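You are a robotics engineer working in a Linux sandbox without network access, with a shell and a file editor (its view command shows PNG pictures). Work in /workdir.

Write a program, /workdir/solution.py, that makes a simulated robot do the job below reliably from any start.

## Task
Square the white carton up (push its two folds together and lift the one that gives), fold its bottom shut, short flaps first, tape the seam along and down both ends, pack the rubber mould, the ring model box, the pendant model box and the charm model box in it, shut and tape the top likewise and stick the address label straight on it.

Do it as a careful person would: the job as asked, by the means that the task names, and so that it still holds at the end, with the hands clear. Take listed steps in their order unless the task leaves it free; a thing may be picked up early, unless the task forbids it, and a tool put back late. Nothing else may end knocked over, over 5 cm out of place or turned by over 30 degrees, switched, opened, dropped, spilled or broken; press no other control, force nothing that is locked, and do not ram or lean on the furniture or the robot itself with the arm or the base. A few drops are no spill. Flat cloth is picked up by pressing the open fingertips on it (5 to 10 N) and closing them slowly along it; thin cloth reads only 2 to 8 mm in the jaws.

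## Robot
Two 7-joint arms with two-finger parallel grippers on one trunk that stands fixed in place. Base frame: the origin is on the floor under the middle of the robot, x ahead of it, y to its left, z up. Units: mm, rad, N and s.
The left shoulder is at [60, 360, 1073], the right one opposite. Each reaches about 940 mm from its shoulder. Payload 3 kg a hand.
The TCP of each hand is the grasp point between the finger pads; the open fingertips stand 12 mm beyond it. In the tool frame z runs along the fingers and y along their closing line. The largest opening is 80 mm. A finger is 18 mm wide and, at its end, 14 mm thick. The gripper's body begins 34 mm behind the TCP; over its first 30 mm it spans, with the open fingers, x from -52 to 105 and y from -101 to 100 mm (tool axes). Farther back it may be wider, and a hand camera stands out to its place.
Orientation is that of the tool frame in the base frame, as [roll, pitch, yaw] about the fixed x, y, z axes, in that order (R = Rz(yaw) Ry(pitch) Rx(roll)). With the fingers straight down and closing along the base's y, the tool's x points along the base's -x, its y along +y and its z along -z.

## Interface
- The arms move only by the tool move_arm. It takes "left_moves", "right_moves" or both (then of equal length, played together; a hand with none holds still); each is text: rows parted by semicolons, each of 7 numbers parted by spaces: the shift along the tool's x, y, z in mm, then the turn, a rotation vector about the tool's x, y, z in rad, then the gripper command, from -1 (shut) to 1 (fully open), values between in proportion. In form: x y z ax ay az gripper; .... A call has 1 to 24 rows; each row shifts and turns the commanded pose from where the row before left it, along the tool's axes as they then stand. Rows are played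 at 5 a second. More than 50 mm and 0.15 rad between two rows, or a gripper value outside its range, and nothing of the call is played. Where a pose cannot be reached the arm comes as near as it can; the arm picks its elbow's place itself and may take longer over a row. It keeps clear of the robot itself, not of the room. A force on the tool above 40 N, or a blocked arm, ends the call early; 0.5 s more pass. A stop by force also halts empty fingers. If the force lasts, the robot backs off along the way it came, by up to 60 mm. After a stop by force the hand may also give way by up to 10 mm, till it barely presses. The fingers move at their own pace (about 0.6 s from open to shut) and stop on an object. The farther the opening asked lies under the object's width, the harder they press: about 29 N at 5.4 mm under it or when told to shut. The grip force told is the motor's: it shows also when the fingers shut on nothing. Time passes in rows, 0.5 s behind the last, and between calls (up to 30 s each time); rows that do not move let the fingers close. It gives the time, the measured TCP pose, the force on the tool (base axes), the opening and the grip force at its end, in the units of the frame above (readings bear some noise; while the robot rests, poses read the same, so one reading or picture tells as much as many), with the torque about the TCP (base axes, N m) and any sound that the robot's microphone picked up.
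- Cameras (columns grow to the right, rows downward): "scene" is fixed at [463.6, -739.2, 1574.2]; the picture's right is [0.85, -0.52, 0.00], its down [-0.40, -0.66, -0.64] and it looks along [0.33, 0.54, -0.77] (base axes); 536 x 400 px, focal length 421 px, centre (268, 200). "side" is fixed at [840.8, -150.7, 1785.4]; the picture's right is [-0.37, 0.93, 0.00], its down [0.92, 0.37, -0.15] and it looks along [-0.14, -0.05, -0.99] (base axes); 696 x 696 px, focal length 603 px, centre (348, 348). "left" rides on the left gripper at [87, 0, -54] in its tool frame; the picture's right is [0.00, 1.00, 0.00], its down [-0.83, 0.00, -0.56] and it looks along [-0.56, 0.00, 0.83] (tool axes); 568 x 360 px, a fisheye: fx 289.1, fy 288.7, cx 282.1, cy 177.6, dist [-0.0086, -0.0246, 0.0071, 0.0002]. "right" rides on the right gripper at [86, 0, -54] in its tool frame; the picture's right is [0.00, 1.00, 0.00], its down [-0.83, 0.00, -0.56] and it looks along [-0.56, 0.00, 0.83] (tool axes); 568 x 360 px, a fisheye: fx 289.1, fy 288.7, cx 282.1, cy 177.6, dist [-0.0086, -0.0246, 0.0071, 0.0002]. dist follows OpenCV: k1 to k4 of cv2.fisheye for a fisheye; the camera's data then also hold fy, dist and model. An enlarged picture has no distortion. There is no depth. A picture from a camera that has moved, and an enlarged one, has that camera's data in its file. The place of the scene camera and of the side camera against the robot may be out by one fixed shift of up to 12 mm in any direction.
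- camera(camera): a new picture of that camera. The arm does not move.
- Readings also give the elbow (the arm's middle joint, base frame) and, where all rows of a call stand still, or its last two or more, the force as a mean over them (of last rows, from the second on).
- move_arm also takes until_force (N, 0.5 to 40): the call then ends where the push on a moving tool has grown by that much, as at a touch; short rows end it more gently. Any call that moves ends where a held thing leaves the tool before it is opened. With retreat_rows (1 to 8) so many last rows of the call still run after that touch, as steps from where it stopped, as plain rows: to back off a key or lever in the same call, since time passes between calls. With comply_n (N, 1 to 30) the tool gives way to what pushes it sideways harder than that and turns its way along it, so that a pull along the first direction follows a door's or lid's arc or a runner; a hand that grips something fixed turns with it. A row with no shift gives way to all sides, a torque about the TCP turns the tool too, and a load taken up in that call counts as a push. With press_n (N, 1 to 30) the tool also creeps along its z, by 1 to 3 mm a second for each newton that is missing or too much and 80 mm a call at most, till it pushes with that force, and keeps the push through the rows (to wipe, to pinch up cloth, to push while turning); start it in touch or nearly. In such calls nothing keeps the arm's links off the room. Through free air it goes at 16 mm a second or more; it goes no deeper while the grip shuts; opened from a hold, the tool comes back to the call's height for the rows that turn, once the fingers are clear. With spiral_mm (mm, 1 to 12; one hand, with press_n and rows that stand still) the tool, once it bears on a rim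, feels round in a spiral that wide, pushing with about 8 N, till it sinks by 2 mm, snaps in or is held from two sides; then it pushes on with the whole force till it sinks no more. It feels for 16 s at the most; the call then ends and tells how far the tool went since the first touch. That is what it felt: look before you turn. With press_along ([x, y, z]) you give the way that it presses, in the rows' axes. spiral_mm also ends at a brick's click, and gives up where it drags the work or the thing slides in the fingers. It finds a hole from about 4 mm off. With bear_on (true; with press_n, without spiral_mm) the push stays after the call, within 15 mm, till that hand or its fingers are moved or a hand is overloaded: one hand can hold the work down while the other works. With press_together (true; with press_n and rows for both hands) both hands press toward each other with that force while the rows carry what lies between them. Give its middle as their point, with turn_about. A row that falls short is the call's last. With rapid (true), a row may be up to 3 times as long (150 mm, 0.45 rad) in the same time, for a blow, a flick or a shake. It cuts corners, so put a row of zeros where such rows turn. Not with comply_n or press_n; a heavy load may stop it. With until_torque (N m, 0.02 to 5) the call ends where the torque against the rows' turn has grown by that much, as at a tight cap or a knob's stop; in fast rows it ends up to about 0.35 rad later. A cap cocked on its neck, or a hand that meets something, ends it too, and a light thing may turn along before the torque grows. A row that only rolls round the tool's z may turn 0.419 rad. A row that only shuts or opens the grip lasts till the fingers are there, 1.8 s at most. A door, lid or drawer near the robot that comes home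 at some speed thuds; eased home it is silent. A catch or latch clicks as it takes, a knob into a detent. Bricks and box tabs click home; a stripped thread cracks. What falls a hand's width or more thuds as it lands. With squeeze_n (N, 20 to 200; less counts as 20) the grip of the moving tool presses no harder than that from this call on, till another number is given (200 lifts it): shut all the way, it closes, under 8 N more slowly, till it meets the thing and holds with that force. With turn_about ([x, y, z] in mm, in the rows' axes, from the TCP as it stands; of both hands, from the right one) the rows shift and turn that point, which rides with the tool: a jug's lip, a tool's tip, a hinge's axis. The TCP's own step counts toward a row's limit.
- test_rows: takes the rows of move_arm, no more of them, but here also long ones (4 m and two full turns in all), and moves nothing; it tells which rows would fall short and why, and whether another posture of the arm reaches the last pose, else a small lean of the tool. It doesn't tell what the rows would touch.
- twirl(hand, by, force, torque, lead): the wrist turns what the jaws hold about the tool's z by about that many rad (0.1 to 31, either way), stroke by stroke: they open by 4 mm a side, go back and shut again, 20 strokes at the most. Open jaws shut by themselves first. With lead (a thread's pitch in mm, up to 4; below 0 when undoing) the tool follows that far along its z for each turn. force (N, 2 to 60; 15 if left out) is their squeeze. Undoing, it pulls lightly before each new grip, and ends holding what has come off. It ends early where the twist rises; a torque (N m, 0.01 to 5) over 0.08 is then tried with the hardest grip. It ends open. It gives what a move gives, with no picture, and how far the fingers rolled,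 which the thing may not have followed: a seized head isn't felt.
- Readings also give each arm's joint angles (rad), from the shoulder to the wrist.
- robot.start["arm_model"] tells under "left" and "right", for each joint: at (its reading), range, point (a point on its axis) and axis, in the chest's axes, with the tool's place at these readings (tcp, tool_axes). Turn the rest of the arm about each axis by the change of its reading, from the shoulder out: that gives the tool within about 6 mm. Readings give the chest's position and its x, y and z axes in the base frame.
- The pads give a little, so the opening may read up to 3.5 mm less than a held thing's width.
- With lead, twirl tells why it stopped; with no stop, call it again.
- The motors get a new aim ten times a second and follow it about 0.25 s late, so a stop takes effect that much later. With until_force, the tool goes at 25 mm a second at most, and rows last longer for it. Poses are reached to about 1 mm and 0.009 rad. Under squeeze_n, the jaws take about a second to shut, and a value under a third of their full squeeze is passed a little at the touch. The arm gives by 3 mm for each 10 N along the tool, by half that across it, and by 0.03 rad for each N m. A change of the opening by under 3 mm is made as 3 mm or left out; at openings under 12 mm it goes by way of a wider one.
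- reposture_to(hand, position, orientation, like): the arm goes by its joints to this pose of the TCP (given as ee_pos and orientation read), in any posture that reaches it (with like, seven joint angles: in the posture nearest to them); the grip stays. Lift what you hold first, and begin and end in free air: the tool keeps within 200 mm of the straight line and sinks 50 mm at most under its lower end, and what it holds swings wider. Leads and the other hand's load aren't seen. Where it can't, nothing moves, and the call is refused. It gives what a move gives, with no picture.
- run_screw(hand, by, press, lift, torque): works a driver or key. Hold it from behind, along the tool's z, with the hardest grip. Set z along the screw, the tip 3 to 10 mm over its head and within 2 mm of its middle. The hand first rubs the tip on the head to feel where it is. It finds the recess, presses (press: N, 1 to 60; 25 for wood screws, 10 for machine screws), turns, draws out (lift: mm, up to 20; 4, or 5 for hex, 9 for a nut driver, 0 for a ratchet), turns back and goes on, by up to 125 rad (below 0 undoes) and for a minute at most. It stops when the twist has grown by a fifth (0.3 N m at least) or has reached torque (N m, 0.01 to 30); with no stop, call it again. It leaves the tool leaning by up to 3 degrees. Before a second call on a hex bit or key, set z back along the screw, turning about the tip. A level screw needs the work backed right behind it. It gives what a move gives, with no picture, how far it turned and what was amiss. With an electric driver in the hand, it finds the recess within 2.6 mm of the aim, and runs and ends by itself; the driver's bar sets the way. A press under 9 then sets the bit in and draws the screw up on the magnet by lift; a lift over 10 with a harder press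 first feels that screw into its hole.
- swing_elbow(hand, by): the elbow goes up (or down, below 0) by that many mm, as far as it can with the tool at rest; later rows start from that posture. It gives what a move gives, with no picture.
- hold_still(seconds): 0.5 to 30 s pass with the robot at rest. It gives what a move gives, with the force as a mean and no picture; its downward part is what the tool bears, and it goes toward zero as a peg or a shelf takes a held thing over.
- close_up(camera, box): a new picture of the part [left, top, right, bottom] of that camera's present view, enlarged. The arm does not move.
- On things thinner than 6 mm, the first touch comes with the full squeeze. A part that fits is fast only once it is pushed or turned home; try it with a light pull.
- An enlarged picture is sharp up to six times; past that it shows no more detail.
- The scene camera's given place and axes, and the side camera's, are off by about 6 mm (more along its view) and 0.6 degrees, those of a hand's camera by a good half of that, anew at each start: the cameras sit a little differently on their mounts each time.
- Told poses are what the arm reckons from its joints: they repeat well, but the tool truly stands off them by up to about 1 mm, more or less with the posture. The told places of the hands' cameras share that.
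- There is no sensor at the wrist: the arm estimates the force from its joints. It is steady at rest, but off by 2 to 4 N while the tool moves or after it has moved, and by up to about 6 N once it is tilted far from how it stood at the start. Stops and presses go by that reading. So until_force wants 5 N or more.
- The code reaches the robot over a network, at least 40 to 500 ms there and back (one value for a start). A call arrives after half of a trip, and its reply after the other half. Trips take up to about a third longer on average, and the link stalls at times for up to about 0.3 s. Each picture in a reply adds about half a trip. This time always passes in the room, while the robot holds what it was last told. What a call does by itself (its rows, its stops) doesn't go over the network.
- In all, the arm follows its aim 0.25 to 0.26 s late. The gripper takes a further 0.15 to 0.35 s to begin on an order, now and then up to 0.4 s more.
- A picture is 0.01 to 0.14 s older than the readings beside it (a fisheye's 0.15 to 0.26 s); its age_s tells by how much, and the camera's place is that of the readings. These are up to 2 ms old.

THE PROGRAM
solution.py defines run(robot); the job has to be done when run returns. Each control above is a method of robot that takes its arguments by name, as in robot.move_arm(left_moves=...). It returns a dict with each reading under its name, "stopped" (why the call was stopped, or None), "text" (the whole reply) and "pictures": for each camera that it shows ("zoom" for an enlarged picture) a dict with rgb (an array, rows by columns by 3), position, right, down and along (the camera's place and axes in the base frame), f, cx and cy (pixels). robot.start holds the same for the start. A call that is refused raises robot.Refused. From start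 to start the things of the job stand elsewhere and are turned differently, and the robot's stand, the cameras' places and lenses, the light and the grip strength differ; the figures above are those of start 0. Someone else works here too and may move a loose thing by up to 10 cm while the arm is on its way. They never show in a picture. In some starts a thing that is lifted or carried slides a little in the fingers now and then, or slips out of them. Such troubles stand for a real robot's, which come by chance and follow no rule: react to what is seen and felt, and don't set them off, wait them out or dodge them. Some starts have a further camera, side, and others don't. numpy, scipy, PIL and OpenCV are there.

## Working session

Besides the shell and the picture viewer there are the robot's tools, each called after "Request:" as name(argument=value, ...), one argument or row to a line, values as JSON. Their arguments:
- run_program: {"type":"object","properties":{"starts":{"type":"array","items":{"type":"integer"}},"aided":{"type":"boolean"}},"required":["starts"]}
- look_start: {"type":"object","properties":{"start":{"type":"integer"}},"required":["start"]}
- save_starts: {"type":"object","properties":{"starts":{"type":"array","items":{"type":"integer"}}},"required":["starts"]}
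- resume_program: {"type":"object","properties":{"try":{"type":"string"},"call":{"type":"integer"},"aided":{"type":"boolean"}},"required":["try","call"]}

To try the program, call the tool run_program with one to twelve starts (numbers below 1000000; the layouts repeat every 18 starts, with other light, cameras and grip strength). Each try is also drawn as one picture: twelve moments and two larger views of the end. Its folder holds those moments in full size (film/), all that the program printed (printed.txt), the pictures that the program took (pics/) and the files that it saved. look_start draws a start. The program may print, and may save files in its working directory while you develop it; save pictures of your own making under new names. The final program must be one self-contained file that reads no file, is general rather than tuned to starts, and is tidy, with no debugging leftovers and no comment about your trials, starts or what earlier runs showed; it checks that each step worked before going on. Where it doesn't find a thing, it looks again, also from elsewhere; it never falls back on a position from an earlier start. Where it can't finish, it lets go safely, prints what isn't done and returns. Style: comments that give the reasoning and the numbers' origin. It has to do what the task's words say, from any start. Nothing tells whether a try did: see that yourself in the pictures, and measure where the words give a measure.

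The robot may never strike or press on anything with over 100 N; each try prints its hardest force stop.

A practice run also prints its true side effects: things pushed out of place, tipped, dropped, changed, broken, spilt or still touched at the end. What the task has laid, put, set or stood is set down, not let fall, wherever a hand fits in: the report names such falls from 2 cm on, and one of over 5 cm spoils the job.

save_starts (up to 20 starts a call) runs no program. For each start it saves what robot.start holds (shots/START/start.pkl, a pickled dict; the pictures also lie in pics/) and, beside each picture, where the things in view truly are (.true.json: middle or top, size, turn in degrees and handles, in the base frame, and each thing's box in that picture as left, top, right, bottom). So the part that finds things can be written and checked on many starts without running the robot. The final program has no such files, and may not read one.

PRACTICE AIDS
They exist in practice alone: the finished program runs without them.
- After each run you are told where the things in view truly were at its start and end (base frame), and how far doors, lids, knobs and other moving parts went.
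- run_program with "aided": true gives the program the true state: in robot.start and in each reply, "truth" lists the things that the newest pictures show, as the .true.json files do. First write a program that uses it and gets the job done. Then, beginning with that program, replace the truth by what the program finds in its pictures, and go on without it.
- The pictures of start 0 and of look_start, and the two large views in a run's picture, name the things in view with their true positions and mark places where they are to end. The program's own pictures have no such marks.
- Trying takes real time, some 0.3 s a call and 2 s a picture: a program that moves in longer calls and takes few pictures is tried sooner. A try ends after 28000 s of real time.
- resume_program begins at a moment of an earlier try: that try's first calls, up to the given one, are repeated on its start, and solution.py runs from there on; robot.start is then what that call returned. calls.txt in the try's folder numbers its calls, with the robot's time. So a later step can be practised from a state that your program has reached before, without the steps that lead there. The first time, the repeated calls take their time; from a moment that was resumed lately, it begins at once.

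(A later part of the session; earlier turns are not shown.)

```bash
cd /workdir && cat src/d_paths.py
```

```text
# ---------------------------------------------------------------- hand paths
# Each is given in the frame of the thing worked on, so that the same path serves to choose
# a place for the work and to do it. The squared carton's frame lies amid its walls, x along
# its length (away from the robot), y to the left, z up.

LENGTH, WIDTH, BOARD, FLAP = 210, 150, 3.5, 76      # inside; the wall creases are inside, too
LONG_CREASE, SHORT_CREASE = 48, 44.5                # the flaps' creases, from the walls' middle
RIM = LONG_CREASE + FLAP                            # the edge of an upright long flap
LID = LONG_CREASE + BOARD / 2                       # the outside of a shut end
OUTER = vec(LENGTH / 2 + BOARD, WIDTH / 2 + BOARD)  # the outside of the walls
FLAT = LENGTH + WIDTH + 1                           # fold to fold, as delivered
FOLDED = 30                                         # a flap that rests farther in has been folded
TIP = 12                                            # fingertips beyond the TCP
SIDE = {"left": 1, "right": -1}


def fingertips(point, toward, tilt):
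    """A leaning hand whose lowest fingertip edge (the tips are 18 wide) is at a height."""
    return Pose(point + 9 * abs(sin(tilt)) * Z, lean(toward, tilt)).back(TIP)


def before(grasp):
    """Short of a grasp, where the hand's camera sees the whole thing; a raised camera needs less distance."""
    return grasp + (45 - 95 * max(grasp.R[2, 0], 0)) * grasp.R[:, 0] * (1, 1, 0) + 100 * Z


def dragging(height):
    """Ways to bear on the middle of the flat or shut carton. Only upright pads grip card."""
    return [fingertips(height * Z, toward, 0) for toward in (Y, X, -Y, -X)]


def pinching(upper):
    """Ways to take the open carton by a long flap that is still upright, 15 mm below its edge."""
    return [Pose(vec(0, (2 - k) * (OUTER[1] - BOARD / 2), LONG_CREASE)
                 + (FLAP - 15) * vec(0, (k - 2) * sin(upper[k]), cos(upper[k])), lean(toward, 0))
            for toward in (X, -X) for k in (3, 1) if upper[k] < FOLDED]


SLIDE = 80      # the carton slides along as it opens, which leaves both hands room at its ends
OPENING = (0, 2, 8, 8.3, 8.6, 9, 10, 12, 14, 16, 20, *range(24, 91, 6))


def squaring(hand, angle):
    """A hand on its fold of the carton opened by an angle (frame: under the flat carton's middle).

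    The right fingers lean, so that the fold rides on them and can turn. The squeeze of
    10 mm (20 N) makes the carton open rather than lift, and is eased once it has. From
    54 degrees on the wall bears on the block on the left hand's back instead; that hand
    rises a little faster than the wall, which would else wedge under it.
    """
    squeeze = np.interp(angle, [0, 2, 8, 9, 16, 40, 66, 90], [0, 3, 3, 10, 10, 3, 5, 3]) * X
    fold = (np.interp(angle, [20, 72], [0, SLIDE]) - FLAT / 2) * X
    wall = X * cos(angle) + Z * sin(angle)
    proud = BOARD * sin(angle) * X
    if hand == "right":
        foot = vec(LENGTH + 7, 0, np.interp(angle, [0, 2, 20, 60], [15, 10, 10, 13]))
        return Pose(fold + foot + WIDTH * wall + proud - squeeze, lean(-X, -15))
    R = lean(X, np.clip((angle - 50) / 4, 0, 10))
    if angle < 54:
        return Pose(fold + vec(-9, 0, np.interp(angle, [36, 42, 48], [15, 16, 20])) + squeeze, R)
    return Pose(fold + 8 * Z + 66 * wall - proud + squeeze - R @ vec(-46, 0, -38), R)


def beside_fold(hand, height):
    return squaring(hand, 0) + vec(-12 * SIDE[hand], 0, height)


LYING = Pose(vec(SLIDE + (LENGTH - FLAT) / 2, 0, OUTER[1]), turn(X, 90))    # where squaring leaves it


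def locking():
    """The left hand folds in the near short flap of the lying carton.

    The hand is nearly level, with the upper long flap between palm and camera, and turns
    toward the opening so that the palm stays off the wall's edge. The push of 4 N could swing
    the light carton round, so the fingertip also drags it down onto the bench.
    """
    path = []
    for angle in range(-20, 111, 10):
        R = turn(X, -90) @ lean(-turn(Z, np.clip(angle / 2, 15, 47)) @ X, -82)
        corner = vec(-OUTER[0], 25 - angle / 10, SHORT_CREASE) + 48 * vec(sin(angle), 0, cos(angle))
        path.append(Pose(corner - R @ vec(0, -14, TIP), R))
    return [path[0].back(15) + 170 * Y, path[0].back(15)] + path


def rolled(carton, axis, angle, shape):
    """A carton's pose turned about a level axis through it, and resting on the bench again."""
    turned = Pose(carton.p, turn(axis, angle) @ carton.R)
    return turned + ((carton @ shape)[..., 2].min() - (turned @ shape)[..., 2].min()) * Z


def rolling(hand, carton, axis, angle, shape, grasp):
    """One of two level hands that take the carton between them and roll its top away.

    axis points to the left hand, grasp is that hand's point on the carton. The cameras start
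    underneath, as only then the wrists have half a turn to go. The hands rock on their
    fingertips by 6 degrees to keep camera and wrist off the bench. 4.5 mm of squeeze a
    side make 9 N. Gives approach, carry and retreat.
    """
    inward, point = -SIDE[hand] * axis, carton.R @ grasp
    point = point - (point @ axis) * (axis + inward)
    grip = carton.inverse() @ Pose(carton.p + point, axes(inward, np.cross(Z, inward)))

    def hold(roll, lift, gap):
        rocked = grip @ Pose(0 * Z, turn(Y, 6 * cos(roll)))
        return (rolled(carton, axis, roll, shape) @ rocked).back(TIP) + (lift * Z - gap * inward)

    return ([hold(0, 130, 45), hold(0, 0, 25), hold(0, 0, -4.5)],
            [hold(roll, 14, -4.5) for roll in range(0, angle + 1, 10)] + [hold(angle, 1, -4.5)],
            [hold(angle, 1, 25), hold(angle, 130, 45)])


def creasing(end, start=0):
    """The right hand folds a short flap (end: 1 far, -1 near) in from some angle to past level.

    Pushed on its face, a flap would slide the light carton away; so the pads bear on its
    edge and drag that round. The right long flap stands between palm and camera, and the
    camera's stalk over it limits the depth.
    """
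    def at(angle, above):
        crease = vec(end * (OUTER[0] - BOARD / 2), -32, SHORT_CREASE)
        return fingertips(crease + FLAP * vec(-end * sin(angle), 0, cos(angle)) + above * Z, Y, -8)

    arc = [at(a, np.interp(a, [0, 50], [-6, -2])) for a in np.linspace(start, 103, 24)]
    return [at(start, 125 - FLAP * cos(start)), at(start, 8)] + arc + [at(90, 125)]


def spreading(hand):
    """A hand hooks its fingers over the long flap on its side and bends it out; it stays at about 6 degrees."""
    inward = -SIDE[hand] * Y
    R = lean(inward, 45)
    return [Pose((FLAP * sin(angle) - WIDTH / 2) * inward + (LONG_CREASE + FLAP * cos(angle) + above) * Z
                 - R @ vec(9, 0, -2), R)
            for angle, above in ((-30, 100), (11, 30), (11, 0), (0, 0), (-11, 0), (-22, 0))]


def holding_short_flaps(gap=0):
    """The open right hand keeps both short flaps down, leaving the left long flap room.

    It comes down astride the gap between their edges, and follows the higher edge inward.
    """
    return [fingertips(vec(x * gap, y, SHORT_CREASE + z), Y, -8)
            for x, y, z in ((0, -32, 190), (1, -32, 95), (1, -34, 48), (-1.5, -38, 20), (-2, -42, -14))]


def folding(hand, start=0):
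    """A hand drags the edge of the long flap on its side round by the ends of its pads.

    It presses by 7 mm, which makes 12 N. The left hand leans far, to leave the right one room;
    it nudges the carton by 5 mm, so that the edge is sure to lie amid its pads. Once the flap
    lies flat against the fingertips, their lower rim takes over. Gives approach, both halves
    of the fold, and the way back as the flap springs up.
    """
    inward, (tilt, nudge) = -SIDE[hand] * Y, (45, 5) if hand == "left" else (20, 1)

    def flap(angle):
        return Z * cos(angle) + inward * sin(angle)

    def at(angle, beyond, short=0):
        crease = LONG_CREASE * Z + (nudge - short - OUTER[1] + BOARD / 2) * inward
        rolled_on = np.interp(angle, [45, 90], [0, 1]) * Z - 9 * (flap(max(angle, 90 - tilt)) - flap(90 - tilt))
        return Pose(crease + (FLAP + 1 + beyond) * flap(angle) + rolled_on, lean(inward, tilt)).back(TIP + 1)

    return ([at(-30, 125), at(start, 40, 20), at(start, 0, 4 * nudge), at(start, 0)],
            [at(a, -7) for a in np.linspace(start, 40, 10)], [at(a, -7) for a in range(45, 96, 5)],
            [at(a, -7) for a in range(90, 39, -10)] + [at(30, 45), at(-30, 125)])


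def holding_long_flaps():
    """The left hand keeps both long flaps down at the near end, a pad on each."""
    return [fingertips(vec(-60, 0, LID + z), X, 12) for z in (115, 70, -6)]


def steadying():
    """The left hand gives way to the tape gun, then bears on the lid beside the seam."""
    return [fingertips(vec(-70, 0, LID + 70), X, 18), fingertips(vec(-60, 170, LID + 80), turn(Z, -40) @ X, 30)] + [
        fingertips(vec(-20, y, LID + z), -Y, 30) for y, z in ((130, 70), (55, 30), (55, 3))]


# The tape gun's frame lies at its roller, x from handle to nose, y toward the blade.
# The hand takes the handle as near the roller as it goes. A weak grip would let the nose sink,
# so the hand leans till its camera lies over the handle's end and stops that.
GUN_GRIP = Pose(vec(-184, 33, -3), lean(X, 14))
ROLLER = 12


def gun_at(x, z, swing, twist=0):
    """The hand with the roller over the seam, the nose down, then swung toward the near end.

    A twist turns the hand on by itself, which presses the roller that way as a spring would.
    """
    nose = -Z * cos(swing) - X * sin(swing)
    hand = Pose(vec(x, 0, LID + z), np.column_stack([nose, np.cross(-Y, nose), -Y])) @ GUN_GRIP
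    return Pose(hand.p, turn(Y, twist) @ hand.R)


def taping(onward):
    """The gun's way in parts: to the far wall, up it, onto the lid, along the seam in two
    stretches, round the near corner, down the near wall, the cut, and away.

    On the far wall the gun pries weak jaws apart, and only a growing twist keeps up the 4 N
    that the tape needs. At the corners the roller eases off, lest it catch on the edges. For
    the cut the gun swings back on its roller till the blade meets the wall. The hand comes back
    by 540 mm in all, nearly its whole reach, so between the stretches the carton may slide onward.
    """
    wall = OUTER[0] + ROLLER
    return [[gun_at(*k) + (i > 3) * onward * X for k in part] for i, part in enumerate((
        ((wall + 20, 105, 10), (wall + 20, 30, 10), (wall + 12, -60, 10)),
        ((wall, -60, 10, 4), (wall, -6, 10, 13)),
        ((wall, -5, 10), (wall - 2, 12, 16), (105, 20, 24), (100, 10, 24), (88, 9, 20)),
        ((40, 9, 15),),
        ((40, 9, 15), (-20, 9, 0), (-100, 9, -15)),
        ((-108, 10, -18), (-117, 8, -42), (-wall, 0, -62), (-wall - 1, -10, -70)),
        ((5 - wall, -58, -70),),
        [(deeper - wall, -58, swing) for deeper, swing in ((4, -45), (4, -41), (4, -38), (4, -35), (2, -33))],
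        ((-wall - 25, -58, -35), (-wall - 25, 70, -20))))]


def tipping():
    """Ways to take a gun that stands on edge by the top of its roll, and tip it past its balance at 28 degrees."""
    return [[Pose(29 * Y, turn(X, -angle)) @ Pose(vec(117, -29, 100), lean(toward, tilt)) for angle in range(0, 46, 5)]
            for tilt in (0, 20, -20) for toward in (X, -X)]


def overturning():
    """Ways to turn back a gun that lies upside down.

    It swivels in a light grip on the end of its handle, 292 mm from its nose. So the hand raises it
    till it hangs, turns half round, leans to swing the nose out, and lays it down nose first.
    """
    def ways(toward, half):
        yield Pose(vec(-50, 0, 29), lean(toward, 0))
        for yaw in (0, half / 2, half):
            yield Pose(vec(80, 0, 350), lean(turn(Z, yaw) @ toward, 0))
        for pitch in range(90, -1, -10):
            end = vec(242, 0, 30 * (pitch > 80)) + turn(Y, pitch) @ vec(-292, 0, 29)
            yield Pose(end, turn(Y, -min(pitch, 45)) @ lean(-toward, 0))

    return [list(ways(toward, half)) for toward in (-X, X) for half in (180, -180)]


# The hand fits into the carton only at its middle, palm along it, and leaning so far that the
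# camera tucks in under the wrist. Then it is 146 mm wide, with the TCP 21 mm from a long wall.
# Any deeper than DEEPEST the wrist would wedge against the other long flap.
STOOP, INSET, DEEPEST = 32, 21, -4
FLOOR = BOARD / 2 - LONG_CREASE


def holds(size, to_pack):
    """The ways to take one of the goods, the roomiest for the jaws first.

    To pack it, the leaning hand takes it by its very top, so that it will clear the wall by
    5 mm. The flat mould is held so that it dips, as it would else not reach the floor.
    Just to move it, the hand may turn a little from what is near, and lean till camera or block
    nears the bench. A thing on edge is best taken leaning so far that the hand can lay it flat.
    """
    ways = [(toward, abs(size @ toward) / 2) for toward in (X, -X, Y, -Y)]
    if to_pack:
        dip = 16 if size[2] < 25 else 2
        inset = INSET - 5 - size[2] * sin(dip)
        return [Pose((half - inset) * toward + (size + 3) * Z, lean(toward, STOOP - dip)) for toward, half in ways]
    righting = [Pose((4 - half) * toward + (size - 12) * Z, lean(toward, 35)) for toward, half in ways[2:]]
    return (righting if on_edge(size) else []) + [
        Pose(k * (half - 12) * toward + (size - 5 + abs(tilt) / 10) * Z, lean(turn(Z, askew) @ toward, tilt))
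        for pair, askew in ((ways[:2], 0), (ways[2:], 0), (ways[:2], 15), (ways[:2], -15))
        for tilt in (0, -15, 15, -30, 25, -42) for k in (0, -1, 1) for toward, half in pair]


def on_edge(size):
    return size[2] > size[1]


def laid_flat(size, grasp):
    """A grasp on a thing on edge, in the frame of that thing as it will lie with the hand's side up."""
    up = -np.sign(grasp.R[1, 2]) * Y
    return Pose((size[2] * Z - size[1] * up) / 2, axes(up, X if size[2] > size[0] else Z)).inverse() @ grasp


def packing(side, height, aside=0):
    """The hand goes down along a long wall (1: left, -1: right) to a height over the floor.

    It sidesteps, so that load, camera and block each pass the flaps' edges with room to spare.
    For the block it also stoops 6 degrees more, which makes it 7 mm narrower.
    """
    way = ((-7, 90, 0), (-7, 45, 0), (-7, 17, 0), (5, 11, 0), (5, -2, 0), (-4, -45, 6), (-4, -71, 6),
           (-3, -85, 0), (-3, max(FLOOR + height, DEEPEST) - RIM, 0))
    return [Pose(vec(0, side * (WIDTH / 2 - INSET + y + aside), RIM + z), lean(side * Y, STOOP + more))
            for y, z, more in way]


def holding_label(slope, above, ahead=0):
    """The left hand with the label's free end (label's frame; x away from that end).

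    The first 38 mm stay straight in the jaws, sloping down to where the label bends.
    """
    R = axes(X * cos(slope) - Z * sin(slope), X * sin(slope) + Z * cos(slope))
    return Pose(vec(ahead - 19, 0, above), R).back(31)


def peeling():
    """The left hand goes round the label's free end and lifts it off; any flatter, its wrist might not reach."""
    return [holding_label(42, *k) for k in ((0, -25), (0, 0), (40, 0), (150, -30))]


def labelling():
    """The label's drooping end lands first and stays put while the rest comes down on the lid.
    Gives that way, and the way on which the jaws then slip off the glue."""
    return [[holding_label(*k) for k in part] for part in (
        ((30, 140, 15), (30, 70, 15), (30, 50, 15), (33, 35, 6), (38, 20, 0), (45, 4, -3)),
        ((45, 9, -18), (45, 11, -40)))]


def dabbing(x, tilt=0):
    """The right hand comes down onto the label; leaning, it leaves the left one room."""
    return [fingertips(vec(x + (z - 4) * sin(tilt), 0, z), -X, tilt) for z in (90, 4)]
```

```bash
cd /workdir && cat src/b_arm.py
```

```text
# ---------------------------------------------------------------- the arms

# The gripper as balls in its tool frame, from its stated outline: palm, the palm's corners,
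# the block on its back, camera, guiding grip, wrist, and the fingers half open.
HAND_BALLS = np.array(
    [(0, y, -68, 32) for y in (-70, -35, 0, 35, 70)]
    + [(0, y, z, 19) for y in (-86, 86) for z in (-51, -88)]
    + [(-36, 0, -58, 24), (92, 0, -63, 21), (-42, 42, -135, 25)]
    + [(0, 0, z, 48) for z in (-125, -165, -205, -250)]
    + [(0, y, z, 10) for y in (-35, 35) for z in (2, -20)], float)
OPEN_HAND = np.vstack([HAND_BALLS[:-4], [(0, y * k, z, 10) for y, z in ((46, 4), (54, -20)) for k in (-1, 1)]])


def room_for(poses):
    """What a hand and its wrist take up at some poses, with a margin, as boxes."""
    return [pose @ boxes((-85, 85, -85, 85, -340, -40))[0] for pose in poses]


class Arm:
    """Kinematics of one arm, for many postures at once.

    The robot follows rows with the least joint motion, so a path is only as good as the
    posture it starts in. This model plays paths through in advance to choose that posture.
    """

    def __init__(self, start, hand):
        model = start["arm_model"][hand]
        chest = Pose(start["chest position"], np.array(start["chest axes"]).T)
        self.zero = np.array(model["at"])
        self.low, self.high = np.array(model["range"]).T
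        self.points = chest @ np.array(model["point"])
        self.axes = unit(np.array(model["axis"]) @ chest.R.T)
        self.cross = np.array([np.cross(np.eye(3), axis) for axis in self.axes])
        tool_axes = Rotation.from_matrix(np.array(model["tool_axes"]).T).as_matrix()
        self.tool = chest @ Pose(model["tcp"], tool_axes)
        self.shoulder = self.points[1]
        self.side = np.sign(self.shoulder[1])
        self.refused = []       # postures that the robot would not take

    def forward(self, q):
        """Tool place and axes, joint points and joint axes for postures q (n, 7)."""
        R, shift = np.tile(np.eye(3), (len(q), 1, 1)), np.zeros((len(q), 3))
        points, joint_axes = np.empty((2, len(q), 7, 3))
        for i, cross in enumerate(self.cross):
            points[:, i], joint_axes[:, i] = R @ self.points[i] + shift, R @ self.axes[i]
            a = (q[:, i] - self.zero[i])[:, None, None]
            R = R @ (np.eye(3) + np.sin(a) * cross + (1 - np.cos(a)) * (cross @ cross))
            shift = points[:, i] - R @ self.points[i]
        return R @ self.tool.p + shift, R @ self.tool.R, points, joint_axes

    def follow(self, q, p, R, steps, stops=True):
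        """Moves postures to tool poses by damped least squares; gives them with their ease.

        Ease is the least room, in rad or the like, before anything limits the arm.
        With stops, a joint halts 0.1 rad short of its end and the others take over.
        """
        free = np.ones(q.shape, bool)
        for _ in range(steps):
            at, turned, points, joint_axes = self.forward(q)
            # Metres and rad, with a rad of the tool counted as 0.3 m.
            error = np.hstack([(p - at) / 1000, 0.3 * rotvec(R @ turned.transpose(0, 2, 1))])
            J = np.dstack([np.cross(joint_axes, at[:, None] - points) / 1000, 0.3 * joint_axes])
            J *= free[:, :, None]
            square = J.transpose(0, 2, 1) @ J + 1e-5 * np.eye(6)
            change = (J @ np.linalg.solve(square, error[:, :, None]))[:, :, 0]
            q = q + change * 0.4 / np.maximum(np.abs(change).max(1, keepdims=True), 0.4)
            if stops:
                free &= (q > self.low + 0.1) & (q < self.high - 0.1)
                q = np.clip(q, self.low + 0.1, self.high - 0.1)
        elbow = points[:, 3] - self.shoulder
        housing = points[:, 5] - 80 * self.side * joint_axes[:, 5] - self.shoulder
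        room = np.column_stack([
            np.minimum(q - self.low, self.high - q),
            np.maximum(q[:, 3] - 0.47, 0) ** 2 - 0.01,            # reach to spare, in 100 mm
            8 * np.sqrt(np.linalg.eigvalsh(square)[:, 0]) - 0.1,  # singular postures
            (elbow[:, 2] + 170) / 300,                            # elbow near the table
            (elbow[:, 1] * self.side + 240) / 300,                # elbow near the other arm
            (norm(housing) - 215) / 60,                           # wrist near the shoulder
            np.where(norm(error) > 0.003, -1, 1), *[norm(q - each) - 0.3 for each in self.refused]])
        return q, room.min(1)

    def balls(self, q, load=None):
        """Hand, load, wrist housing, forearm and upper arm as balls, for postures q.

        The housing reaches 125 mm along the sixth joint's axis, toward the other arm.
        """
        p, R, points, joint_axes = self.forward(q)
        held = HAND_BALLS if load is None else np.vstack([HAND_BALLS, load])
        housing = points[:, 5:6] - self.side * joint_axes[:, 5:6] * vec(-20, 30, 80)[:, None]
        links = np.hstack([np.linspace(points[:, 5], points[:, 3], 6, axis=1)[:, 1:],
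                           np.linspace(points[:, 2], points[:, 1], 4, axis=1)])
        return np.hstack([carried(p, R, held), np.insert(housing, 3, 49, axis=2), np.insert(links, 3, 60, axis=2)])

    def play(self, q, p, R, blocks, work):
        """Plays paths (one for each posture) through; gives the least ease along each.

        A gap of 50 mm between forearm and room counts as much as a rad at a joint.
        work is a further obstacle, given in the frame of each path's start.
        """
        ease = np.full(len(q), 1.0)
        for i in range(p.shape[1]):
            q, now = self.follow(q, p[:, i], R[:, i], 4)
            forearm = self.balls(q)[:, -12:-4]
            gap = clearance(forearm, blocks)
            forearm[..., :3] = (forearm[..., :3] - p[:, :1]) @ R[:, 0]
            gap = np.minimum(gap, clearance(forearm, work))
            ease = np.minimum(ease, np.minimum(now, gap / 50))
        return ease

    def postures(self, paths, blocks, tries, like=None, work=()):
        """For each of several equally long paths, the best starting posture and its ease."""
        seeds = np.random.default_rng(0).uniform(
            [-1.5, -0.8, -1.5, 1, -2.5, 0, -3.4], [1.5, 1.4, 1.5, 2.8, 2.5, 3, 1.9], (tries, 7))
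        if like is not None:
            seeds[0] = like
        p = np.repeat([[pose.p for pose in path] for path in paths], tries, axis=0)
        R = np.repeat([[pose.R for pose in path] for path in paths], tries, axis=0)
        q = self.follow(np.tile(seeds, (len(paths), 1)), p[:, 0], R[:, 0], 18, False)[0]
        middle = (self.low + self.high) / 2
        q, ease = self.follow(middle + wrap(q - middle, 2 * np.pi), p[:, 0], R[:, 0], 4)
        fit = ease > 0
        if fit.any():
            ease[fit] = self.play(q[fit], p[fit], R[fit], blocks, work)
        # Past 0.45 more ease buys nothing, so the shorter way there decides.
        score = ease if like is None else np.minimum(ease, 0.45) - 0.02 * norm(q - like)
        best = score.reshape(-1, tries).argmax(1) + tries * np.arange(len(paths))
        return q[best], ease[best]


class Rig:
    """The two arms, commanded by poses in the base frame."""

    def __init__(self, robot):
        self.robot = robot
        self.arms = {hand: Arm(robot.start, hand) for hand in HANDS}
        # The plate that the arms stand on, and their columns up to the shoulders.
        self.trunk = np.vstack([boxes((-300, 100, -400, 400, -900, -333), (-75, 75, -75, 75, -333, 0)) + arm.shoulder
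                                for arm in self.arms.values()])
        self.reading = robot.start
        # Rows count from the commanded pose, which under load is not the measured one.
        self.aim = {hand: self.pose(hand) for hand in HANDS}
        self.jaws = {hand: self.opening(hand) for hand in HANDS}
        self.load = {hand: None for hand in HANDS}
        self.room = {}
        self.sounds = []

    def pose(self, hand):
        R = Rotation.from_euler("xyz", self.reading[hand + "_orientation"]).as_matrix()
        return Pose(self.reading[hand + "_ee_pos"], R)

    def force(self, hand):
        return vec(*self.reading[hand + "_force"])

    def opening(self, hand):
        return self.reading[hand + "_opening"]

    def joints(self, hand):
        return vec(*self.reading[hand + "_joint angles"])

    def obstacles(self, *ignored):
        return [box for name, shape in self.room.items() if name not in ignored for box in shape]

    def note(self, reading):
        self.reading = reading
        if reading.get("heard"):
            self.sounds.append(str(reading["heard"]))

    def heard(self, sound):
        return any(sound in each for each in self.sounds)

    def row(self, hand, pose):
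        change = self.aim[hand].inverse() @ pose
        self.aim[hand] = pose
        numbers = [*change.p, *rotvec(change.R), np.clip(self.jaws[hand] / 40 - 1, -1, 1)]
        return " ".join("%.4f" % number for number in numbers)

    def move(self, paths, step=40, angle=0.14, rest=0, **options):
        """Plays each hand's list of poses, together, at so many mm and rad a row.

        Tells whether a touch that was asked for (until_force) ended it.
        """
        fine = subdivide([[self.aim[hand]] + path for hand, path in paths.items()], step, angle)
        fine = [path[1:] + path[-1:] * rest for path in fine]
        for first in range(0, len(fine[0]), 24):
            rows = {hand + "_moves": ";".join(self.row(hand, pose) for pose in path[first:first + 24])
                    for hand, path in zip(paths, fine)}
            self.note(self.robot.move_arm(**rows, **options))
            stop = self.reading["stopped"]
            short = [hand for hand in paths if hand + " hand out of" in self.reading["text"]]
            # A stop leaves both hands at their measured poses.
            for hand in (HANDS if stop else short):
                self.aim[hand] = self.pose(hand)
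            if stop and "until_force" in options:
                return True
            if stop or short:
                raise Trouble(stop or "the %s arm did not reach its pose" % short[0])
        return False

    def go(self, hand, path, **options):
        return self.move({hand: path if isinstance(path, list) else [path]}, **options)

    def shift(self, hand, by, **options):
        return self.go(hand, self.aim[hand] + by, **options)

    def touch(self, hand, by, force=6):
        """Moves by at most so much, until the hand meets something; gives where it did."""
        if not self.shift(hand, by, step=2, until_force=force):
            raise Trouble("the %s hand did not feel what it went for" % hand)
        return self.pose(hand)

    def bear(self, hand, force, along=-Z, most=20):
        """Presses on, by so many mm at most, till the push has grown by about that force; gives the shift.

        The arm gives 0.35 mm or more for each newton, so these steps don't overshoot.
        """
        start, idle = self.aim[hand].p, self.force(hand)
        while norm(self.aim[hand].p - start) < most:
            missing = force + (self.force(hand) - idle) @ along
            if missing < 0.2 * force:
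                return self.aim[hand].p - start
            self.shift(hand, 0.35 * missing * along, step=2.5)
        raise Trouble("the %s hand found nothing to bear on" % hand)

    def grip(self, hand, opening, **options):
        """Jaws that snap onto a hard thing may jolt the arm into a stop, so they get a second go."""
        if opening != self.jaws[hand]:
            self.jaws[hand], pose = opening, self.aim[hand]
            try:
                self.go(hand, pose, **options)
            except Trouble:
                self.go(hand, pose, **options)

    def other_arm(self, hand):
        other = OTHER[hand]
        return self.arms[other].balls(self.joints(other)[None], self.load[other])

    def gaps(self, hand, q):
        """For postures q, the least room to spare; the robot wants 50 mm between its arms."""
        mine, theirs = self.arms[hand].balls(q, self.load[hand]), self.other_arm(hand)

        def between(a, b):
            a, b = a[:, :, None], b[:, None]
            return (norm(a[..., :3] - b[..., :3]) - a[..., 3] - b[..., 3]).min((1, 2))

        return np.min([clearance(mine, self.obstacles()), between(mine, theirs) - 50,
                       between(mine[:, :-12], mine[:, -4:]) - 20, clearance(mine[:, :-12], self.trunk)], axis=0)

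    def routes(self, hand, goal):
        """Joint paths to a posture, straight or by way of one other, best first."""
        arm, here = self.arms[hand], self.joints(hand)
        wanted = min(50, self.gaps(hand, np.array([here, goal])).min() - 5)
        spread = np.linspace(0, 0.9, 120)[:, None] * np.random.default_rng(0).normal(size=(120, 7))
        vias = np.clip((here + goal) / 2 + spread, arm.low + 0.1, arm.high - 0.1)
        ways = np.hstack([np.linspace(here, vias, 16, axis=1), np.linspace(vias, goal, 16, axis=1)])
        found = []
        for i in range(len(ways)) if self.load[hand] is None else np.argsort(self.hazard(hand, ways)):
            gap, route = self.gaps(hand, ways[i]).min(), [here, vias[i], goal] if i else [here, goal]
            if gap >= wanted and vias[i, 3] > 0.7:
                yield route
            found.append((gap, route))
        gap, route = max(found, key=lambda each: each[0])
        if gap > min(15, wanted):
            yield route

    def hazard(self, hand, ways):
        """A load is best carried low, over the bench and not far: each way's length times the drop below it."""
        p, R = self.arms[hand].forward(ways.reshape(-1, 7))[:2]
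        middle = (p + R @ self.load[hand][:, :3].mean(0)).reshape(len(ways), -1, 3)
        bench = self.room["bench"][0]
        drop = middle[..., 2] - bench[:, 2].max() * (middle[..., 0] > bench[:, 0].min() + 40)
        return (norm(np.diff(middle, axis=1)) * drop[:, 1:]).sum(1)

    def travel(self, hand, *paths, beside=()):
        """Goes through free air to the start of a path, in the posture that suits the path.

        Of several paths, the earlier the better, it takes one that comes easy; gives that path.
        The posture leaves room for the other hand at the poses beside.
        """
        here = self.joints(hand)
        q, ease = self.arms[hand].postures(subdivide(paths, 25, 0.08), self.obstacles() + room_for(beside),
                                           max(24, 96 // len(paths)), here)
        ease = np.minimum(ease, self.gaps(hand, q) / 100)
        if ease.max() <= 0:
            raise Trouble("the %s arm cannot reach its work" % hand)
        score = np.minimum(ease, 0.3) - 0.02 * norm(q - here) - np.linspace(0, 0.2, len(paths))
        best = np.where(ease > 0, score, -np.inf).argmax()
        self.assume(hand, q[best])
        self.go(hand, paths[best][0])
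        return paths[best]

    def assume(self, hand, goal):
        for _ in range(4):
            for route in self.routes(hand, goal):
                # The robot plans long joint moves by itself, in wide swings; hops of at most
                # 0.8 rad go straight, so they stay on the route that was checked.
                hops = [q for a, b in zip(route, route[1:])
                        for q in np.linspace(a, b, int(np.abs(b - a).max() / 0.8) + 2)[1:]]
                done = 0
                while done < len(hops) and self.hop(hand, hops[done]):
                    done += 1
                if done == len(hops):
                    return
                if done:
                    break
        self.arms[hand].refused.append(goal)
        raise Trouble("the %s arm found no free way" % hand)

    def hop(self, hand, q):
        p, R = self.arms[hand].forward(q[None])[:2]
        try:
            self.note(self.robot.reposture_to(
                hand=hand, position=p[0].tolist(), like=q.tolist(),
                orientation=Rotation.from_matrix(R[0]).as_euler("xyz").tolist()))
        except self.robot.Refused:
            return False
        self.aim[hand] = self.pose(hand)
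        if self.reading["stopped"]:
            raise Trouble(self.reading["stopped"])
        return True

    def park(self, hand):
        """Takes a hand up and aside, out of the other's way and view."""
        aside = Pose(vec(420, self.arms[hand].side * 500 - 120, 1180), lean(X, 0))
        if norm(self.aim[hand].p - aside.p) > 10:
            self.travel(hand, [aside])
```

```bash
cd /workdir && cat dev/calls.py dev/dbg.py dev/mk.sh dev/e1.py; cat runs/114_start138/printed.txt; ls runs/114_start138; cat runs/114_start141/printed.txt
```

```text
import sys,glob
run,a,b=sys.argv[1],int(sys.argv[2]),int(sys.argv[3])
C=[l.split() for l in open('runs/%s/calls.txt'%run)]
P=sorted(int(f.split('/')[-1].split('_')[0]) for f in glob.glob('runs/%s/pics/*.png'%run)); P=[p for p in P if p]
cam=[i for i,c in enumerate(C) if c[3]=='camera']; m=dict(zip(P,cam)); inv=dict(zip(cam,P))
print('call',m[a]+1,' '.join('%s%.1f'%({'m':'','r':'r','c':'[%s]'%inv.get(i),'h':'h'}[C[i][3][0]],float(C[i][1])-float(C[i-1][1])) for i in range(m[a],m[b]+1)))
# ---- development hooks (never part of the final program)
import builtins, pickle, time, traceback
np.set_printoptions(suppress=True,linewidth=200,precision=2)
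def print(*a):
    with open('log.txt','a') as f: builtins.print(*a,file=f)
DBG={'n':0,'truth':{},'hop':False}
_note=Rig.note
def note(s,r):
    _note(s,r)
    if r.get('heard'): print('   heard',r['heard'])
    if r['stopped'] and 'as was asked' not in r['stopped']: print('   STOP',r['stopped'][:150])
    for k,v in r.items():
        if 'out of reach' in k: print('   !',k,v)
Rig.note=note
_hop=Rig.hop
def hop(s,h,q):
    was=s.joints(h); t=s.reading['time']; d=np.abs(q-s.joints(h)).max(); ok=_hop(s,h,q); e=np.abs(q-s.joints(h)).max()
    if not ok or e>0.3 or DBG['hop'] or s.reading['time']-t>6: print('   hop',h,ok,'d%.2f err %.2f %.1fs'%(d,e,s.reading['time']-t),q,was,s.reading['text'][:s.reading['text'].find('time')][:200] if s.reading['time']-t>6 else '')
    return ok
Rig.hop=hop
_init=Rig.__init__
def init(s,robot):
    if 'arm_model' not in robot.start:
        r=robot.hold_still(seconds=0.5); pics=robot.start.get('pictures'); robot.start.update(r); robot.start.update(ARM); robot.start['pictures']=pics
    _init(s,robot); DBG['rig']=s
    for h in HANDS:
        if s.reading[h+'_finger_force']>15: s.jaws[h]=0
Rig.__init__=init
def st(tag,hs=HANDS):
    s=DBG['rig']; print(tag,'t=%.0f'%s.reading['time'],' | '.join('%s p%s F%s o%.1f'%(h[0],s.pose(h).p.round(1),s.force(h),s.opening(h)) for h in hs))
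def tr(tag='',more=(),T=None):
    T={t['name']:t for t in (T or DBG['rig'].reading.get('truth') or [])}; DBG['truth'].update(T); o=[]
    for n,t in sorted(T.items()):
        if 'now' in t and 'carton' in n:
            if abs(t['now'])>.5 and 'back wall' not in n and not ('right wall' in n and 'white carton left wall' in T): o.append(''.join(w[0] for w in n.replace('back','K').split()[2:])+'=%g'%(round(t['now'],1 if 'wall' in n else 0)+0))
        elif n=='white carton' or any(m in n for m in more): o.append('%s %s y%s t%s'%(n.split()[-1 if n=='white carton' else 0],[int(x) for x in t.get('centre',t.get('top'))],t['yaw'],t.get('tilt')))
    print('  T',tag,' '.join(o)); return DBG['truth']
def dproj(c,P):
    d=np.asarray(P,float)-c['position']; x,y,z=d@c['right'],d@c['down'],d@c['along']
    if c.get('model')=='fisheye':
        r=np.hypot(x,y)+1e-9; t=np.arctan2(r,z)
        return np.stack([c['cx']+c['f']*t*x/r,c['cy']+c['fy']*t*y/r],-1)
    return np.stack([c['cx']+c['f']*x/z,c['cy']+c['f']*y/z],-1)
def snap(cam,name=None,P=None,rad=220,more=()):
    robot=DBG['rig'].robot; r=robot.camera(camera=cam); p=r['pictures'][cam]; T=r.get('truth')
    if P is not None:
        uv=dproj(p,P); k=rad/norm(P-p['position'])*p['f']; H,W=p['rgb'].shape[:2]
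        try: p=robot.close_up(camera=cam,box=[int(max(0,uv[0]-k)),int(max(0,uv[1]-k)),int(min(W,uv[0]+k)),int(min(H,uv[1]+k))])['pictures']['zoom']
        except Exception as e: print('zoom',e)
    if name:
        im=p['rgb'][:,:,::-1]; DBG['n']+=1; name='v%02d_%s'%(DBG['n'],name)
        cv2.imwrite(name+'.png',im[::-1,::-1] if cam in HANDS else im); pickle.dump(dict(p,poses={h:(DBG['rig'].pose(h).p,DBG['rig'].pose(h).R) for h in HANDS},truth=T),open(name+'.pkl','wb'))
    return tr(name or '',more,T) if T else None
def campose(pos,target,right):
    al=unit(target-pos); r=unit(right-al*(right@al)); R=np.column_stack([r,np.cross(al,r),al])@np.array([[0,1,0],[-0.828,0,-0.561],[-0.561,0,0.828]])
    R=Rotation.from_matrix(R).as_matrix(); return Pose(pos-R@[86.5,0,-54],R)
def truecarton(up):
    T=DBG['truth']; c=vec(*T['white carton']['centre']); a=T['white carton']['yaw']; u=turn(Z,a)@X; w=np.cross(Z,u)*-up
    th=[t['now'] for n,t in T.items() if n.endswith(('left wall','right wall'))]; th=th[0] if th else 90
    m=c+76.75*(u*cos(th)+w*sin(th)); return spot(m[0],m[1],740,wrap(a+30,180)-30)
CONSTS=[OPEN,SHUT,ERECTING,FLIPPING,FILLING,ADDRESSING,*SEALING]
def plain(o):
    if isinstance(o,Pose): return ('@P',o.p,o.R)
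    if isinstance(o,Thing): return ('@G',(o.colour,o.shape,o.bulk,o.detail),0)
    for i,w in enumerate(CONSTS):
        if o is w: return ('@C',i,0)
    if isinstance(o,tuple): return ('@T',[plain(v) for v in o],0)
    if isinstance(o,dict): return {k:plain(v) for k,v in o.items()}
    if isinstance(o,list): return [plain(v) for v in o]
    return o
def unplain(o):
    if isinstance(o,tuple) and len(o)==3 and isinstance(o[0],str) and o[0]=='@G': return Thing(*o[1])
    if isinstance(o,tuple) and len(o)==3 and isinstance(o[0],str) and o[0]=='@P': return Pose(o[1],o[2])
    if isinstance(o,tuple) and len(o)==3 and isinstance(o[0],str): return CONSTS[o[1]] if o[0]=='@C' else tuple(unplain(o[1]))
    if isinstance(o,dict): return {k:unplain(v) for k,v in o.items()}
    if isinstance(o,list): return [unplain(v) for v in o]
    return o
SKIP={'robot','arms','reading','rig','eyes','planner','steps'}
def parts(job): return dict(job=job,rig=job.rig,eyes=job.eyes)
class Counted:
    def __init__(s,robot,n): s._r=robot; s.n=n; s.start=robot.start; s.Refused=robot.Refused
    def __getattr__(s,k):
        f=getattr(s._r,k)
        def g(**a):
            r=f(**a); s.n+=1; return r
        return g
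_site=Planner.site
def site(s,*a):
    t=time.time(); w,r=_site(s,*a); print('  site',r.p.round(),round(r.yaw),'same' if r is a[0] else '',w.onward,'%.0fs'%(time.time()-t)); return w,r
Planner.site=site
_shoot=Eyes.shoot
def shoot(s,h):
    r=s.rig.robot; got={}
    class R:
        def camera(_,**k): got.update(r.camera(**k)); return got
    s.rig.robot=R()
    try: p=_shoot(s,h)
    finally: s.rig.robot=r
    T=got.get('truth') or []; DBG['truth'].update({t['name']:t for t in T}); DBG['last']=T
    for hand,(n,g) in DBG['job'].held.items():
        for t in T:
            if t['name'].endswith(n):
                b=THINGS[n].bulk.reshape(-1,3); print('  INHAND',n.split()[0],((s.rig.pose(hand)@g.inverse()).inverse()@vec(*t['centre'])-(b.min(0)+b.max(0))/2).round())
    if KEEP: pickle.dump(dict(got['pictures'][h],hand=h,truth=T,reading={k:v for k,v in s.rig.reading.items() if k not in('pictures','truth')},eyes=plain({k:v for k,v in vars(s).items() if k not in SKIP}),room=s.rig.room,load=s.rig.load),open('shot_%04d.pkl'%r.n,'wb'))
    return p
Eyes.shoot=shoot
_fit=fit; SH=[]
def fit(*a):
    r=_fit(*a); SH.append(int(100*r[1])); return r
_rec=Eyes.recognise
def recognise(s,n,*a,**k):
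    SH.clear(); was=s.places.get(n); r=_rec(s,n,*a,**k); t=DBG['truth'].get({'carton':'white carton'}.get(n,n))
    if 'leaflet' in s.rig.room and len(a[0])<8 or r is None: print('  see',n.split()[0],'#%d'%s.rig.robot.n,r and '%s %.1f'%(r.p.round(1),r.yaw),'moved %.1f %.1f'%tuple(r.gap(was)*(1,57.3)) if r and was else '','q%d/%d'%(max(SH+[0]),len(SH)),*(('sk%.1f'%s.skew,s.upper.round(),truestate()) if n=='carton' and s.skew else ()),'true %s %s'%(t['centre'],t['yaw']) if t and n!='carton' else '')
    return r
Eyes.recognise=recognise
KEEP=True; UNTIL=99
def after(job): pass
def run(robot):
    import base64,zlib
    ck=pickle.loads(zlib.decompress(base64.b64decode(CK))) if CK else dict(i=0,n=0,state={})
    robot=Counted(robot,ck['n'])
    try:
        job=Job(robot); DBG['job']=job
        for k,v in ck['state'].items(): vars(parts(job)[k]).update(unplain(v))
        for i,(name,step) in list(enumerate(job.steps))[ck['i']:UNTIL]:
            t=time.time(); print('==',i,name,'#%d'%robot.n,'t=%.0f'%job.rig.reading['time']); DBG['oops']=0
            if not job.attempt(step): job.leave_off(); print('GAVE UP',name); return
            pickle.dump(dict(i=i+1,n=robot.n,state={k:plain({a:b for a,b in vars(o).items() if a not in SKIP}) for k,o in parts(job).items()}),open('ck_%02d.pkl'%(i+1),'wb'))
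        UNTIL<99 or job.leave_off(); after(job); print('DONE #%d'%robot.n,'t=%.0f'%job.rig.reading['time'])
    except Enough: print('ENOUGH')
    except Exception: print('#%d'%robot.n,''.join(l for l in traceback.format_exc().splitlines(True) if '^^' not in l and 'File' not in l)[-900:]); st('fail'); snap('scene','fail',DBG['job'].eyes.places['carton'].p if 'carton' in DBG['job'].eyes.places else None,350)

def truestate():
    T={t['name']:t for t in DBG.get('last',[])}; W={n.split()[2]:t for n,t in T.items() if n.endswith(' wall')}
    if not T: return ''
    if 'white carton' in T: W['front']=T['white carton']
    c=[(vec(*W[a]['centre'])+W[b]['centre'])/2 for a,b in (('left','right'),('front','back')) if a in W and b in W]
    return 'TRUE %s y%s sk%s %s'%((np.mean(c,0).round(1) if c else None),T.get('white carton',{}).get('yaw'),[t['now'] for n,t in W.items() if n in('left','right')][:1],' '.join(''.join(w[0] for w in n.replace('back','K').split()[2:4])+str(round(t['now'])) for n,t in sorted(T.items()) if n.endswith('flap') and abs(t['now'])>.9))

def gr(tag):
    rig=DBG['rig']; c=DBG['job'].carton; f=lambda P:c.inverse()@P@GUN_GRIP.inverse(); a,m=f(rig.aim['right']),f(rig.pose('right'))
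    print(tag,'aim',(a.p-LID*Z).round(),'dev',(m.p-a.p).round(1),'sw %.0f'%np.degrees(np.arctan2(-m.R[0,0],-m.R[2,0])),'F',(rig.force('right')@c.R).round(1),'o%.1f'%rig.opening('right'),'L',(rig.force('left')@c.R).round())

class Enough(BaseException): pass
OOPS=3
def oops():
    import sys
    job=DBG['job']; print('OOPS #%d'%job.rig.robot.n,sys.exc_info()[0].__name__,'/'.join('%s'%f.name for f in traceback.extract_tb(sys.exc_info()[2])[1:])); st('fail')
    snap('scene','fail',job.eyes.places['carton'].p if 'carton' in job.eyes.places else None,350); DBG['oops']+=1
    if DBG['oops']>=OOPS: raise Enough

import sys
_move=Rig.move
def move(s,paths,*a,**k):
    r=_move(s,paths,*a,**k); f=sys._getframe(1); chain=[]
    while f: chain.append(f.f_code.co_name); f=f.f_back
    who=[c for c in chain if c not in('go','shift','move')]
    if 'grip' in who[:1] and 'pick' not in who[:2]: return r
    if 'draw_tape' in who and 'travel' not in who and list(paths)==['right']: gr(who[0])
    elif 'travel' not in who and 'hover' not in who: st('  .'+'<'.join(who[:1+(who[0] in('bear','touch','grip'))])+'!'*bool(r),list(paths))
    return r
Rig.move=move
_smooth=Job.smooth_label
def smooth(s):
    _smooth(s); g=s.carton@LABEL; print('  goal',g.p,g.yaw); snap('right','res',None,0,['address'])
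Job.smooth_label=smooth
_aside=Job.set_aside
def aside(s,n,sw,hand_over=False): print('  aside',n,hand_over); return _aside(s,n,sw,hand_over)
Job.set_aside=aside
_taped=Eyes.taped
def taped(s,end,p):
    r=_taped(s,end,p); pts=np.linspace(vec(OUTER[0]*end,0,LID-4),vec(OUTER[0]*end,0,LID-96),47)+vec(0,-45,45)[:,None,None]*Y
    w=sample(p.shade,p.project(s.places['carton']@pts))@vec(0,1,-1)/1.5; print('  TAPED #%d'%s.rig.robot.n,end,r,''.join('#' if x>.35 else '.' for x in w[0]-w[1:].mean(0))); return r
Eyes.taped=taped

_attempt=Job.attempt
def attempt(s,step):
    global print
    def pr(*a):
        _print(*a)
        if a[0]=='Trouble:': oops()
    print=pr
    try: return _attempt(s,step)
    finally: print=_print
_print=print; Job.attempt=attempt
#!/bin/bash
# usage: mk.sh [run-prefix step]  -> builds solution.py with debug hooks (dev/e1.py may override); prints the call to resume from
cd /workdir; cat src/*.py dev/armdata.py dev/dbg.py dev/e1.py > solution.py
python3 - "$@" <<'P' 
import sys,glob,pickle,zlib,base64
ck=None
if len(sys.argv)>2:
    f=glob.glob(f'runs/{sys.argv[1]}*/ck_{int(sys.argv[2]):02d}.pkl'); f=sorted(f,key=len)[0]; raw=open(f,'rb').read(); ck=base64.b64encode(zlib.compress(raw)).decode(); print(f,'call',pickle.loads(raw)['n'])
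open('solution.py','a').write('\nCK=%r\n'%ck)
P
python3 -m py_compile solution.py
OOPS=5
Trouble: the tape does not run along the seam and down both ends
Trouble: the carton is not as expected
Trouble: the tape does not run along the seam and down both ends
Trouble: the tape does not run along the seam and down both ends
Trouble: the tape does not run along the seam and down both ends
Trouble: the tape does not run along the seam and down both ends
Trouble: the tape does not run along the seam and down both ends
Trouble: the tape does not run along the seam and down both ends
Trouble: the tape does not run along the seam and down both ends
Trouble: the tape does not run along the seam and down both ends
Trouble: the tape does not run along the seam and down both ends
Not done: tape the top; stick the label on; put the tape gun back
calls.txt
film
film.png
pics
printed.txt
solution.py
Trouble: stopped (right hand): the held thing left the tool; the commanded pose is now the measured one
Trouble: the right arm cannot reach its work
Trouble: the right arm cannot reach its work
Trouble: the right arm cannot reach its work
Trouble: the right arm cannot reach its work
Trouble: the right arm cannot reach its work
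Trouble: the right arm cannot reach its work
Trouble: the right arm cannot reach its work
Not done: tape the bottom; turn the carton over; pack the rubber mould; pack the ring model box; pack the pendant model box; pack the charm model box; fold the top shut; tape the top; stick the label on; put the tape gun back
```

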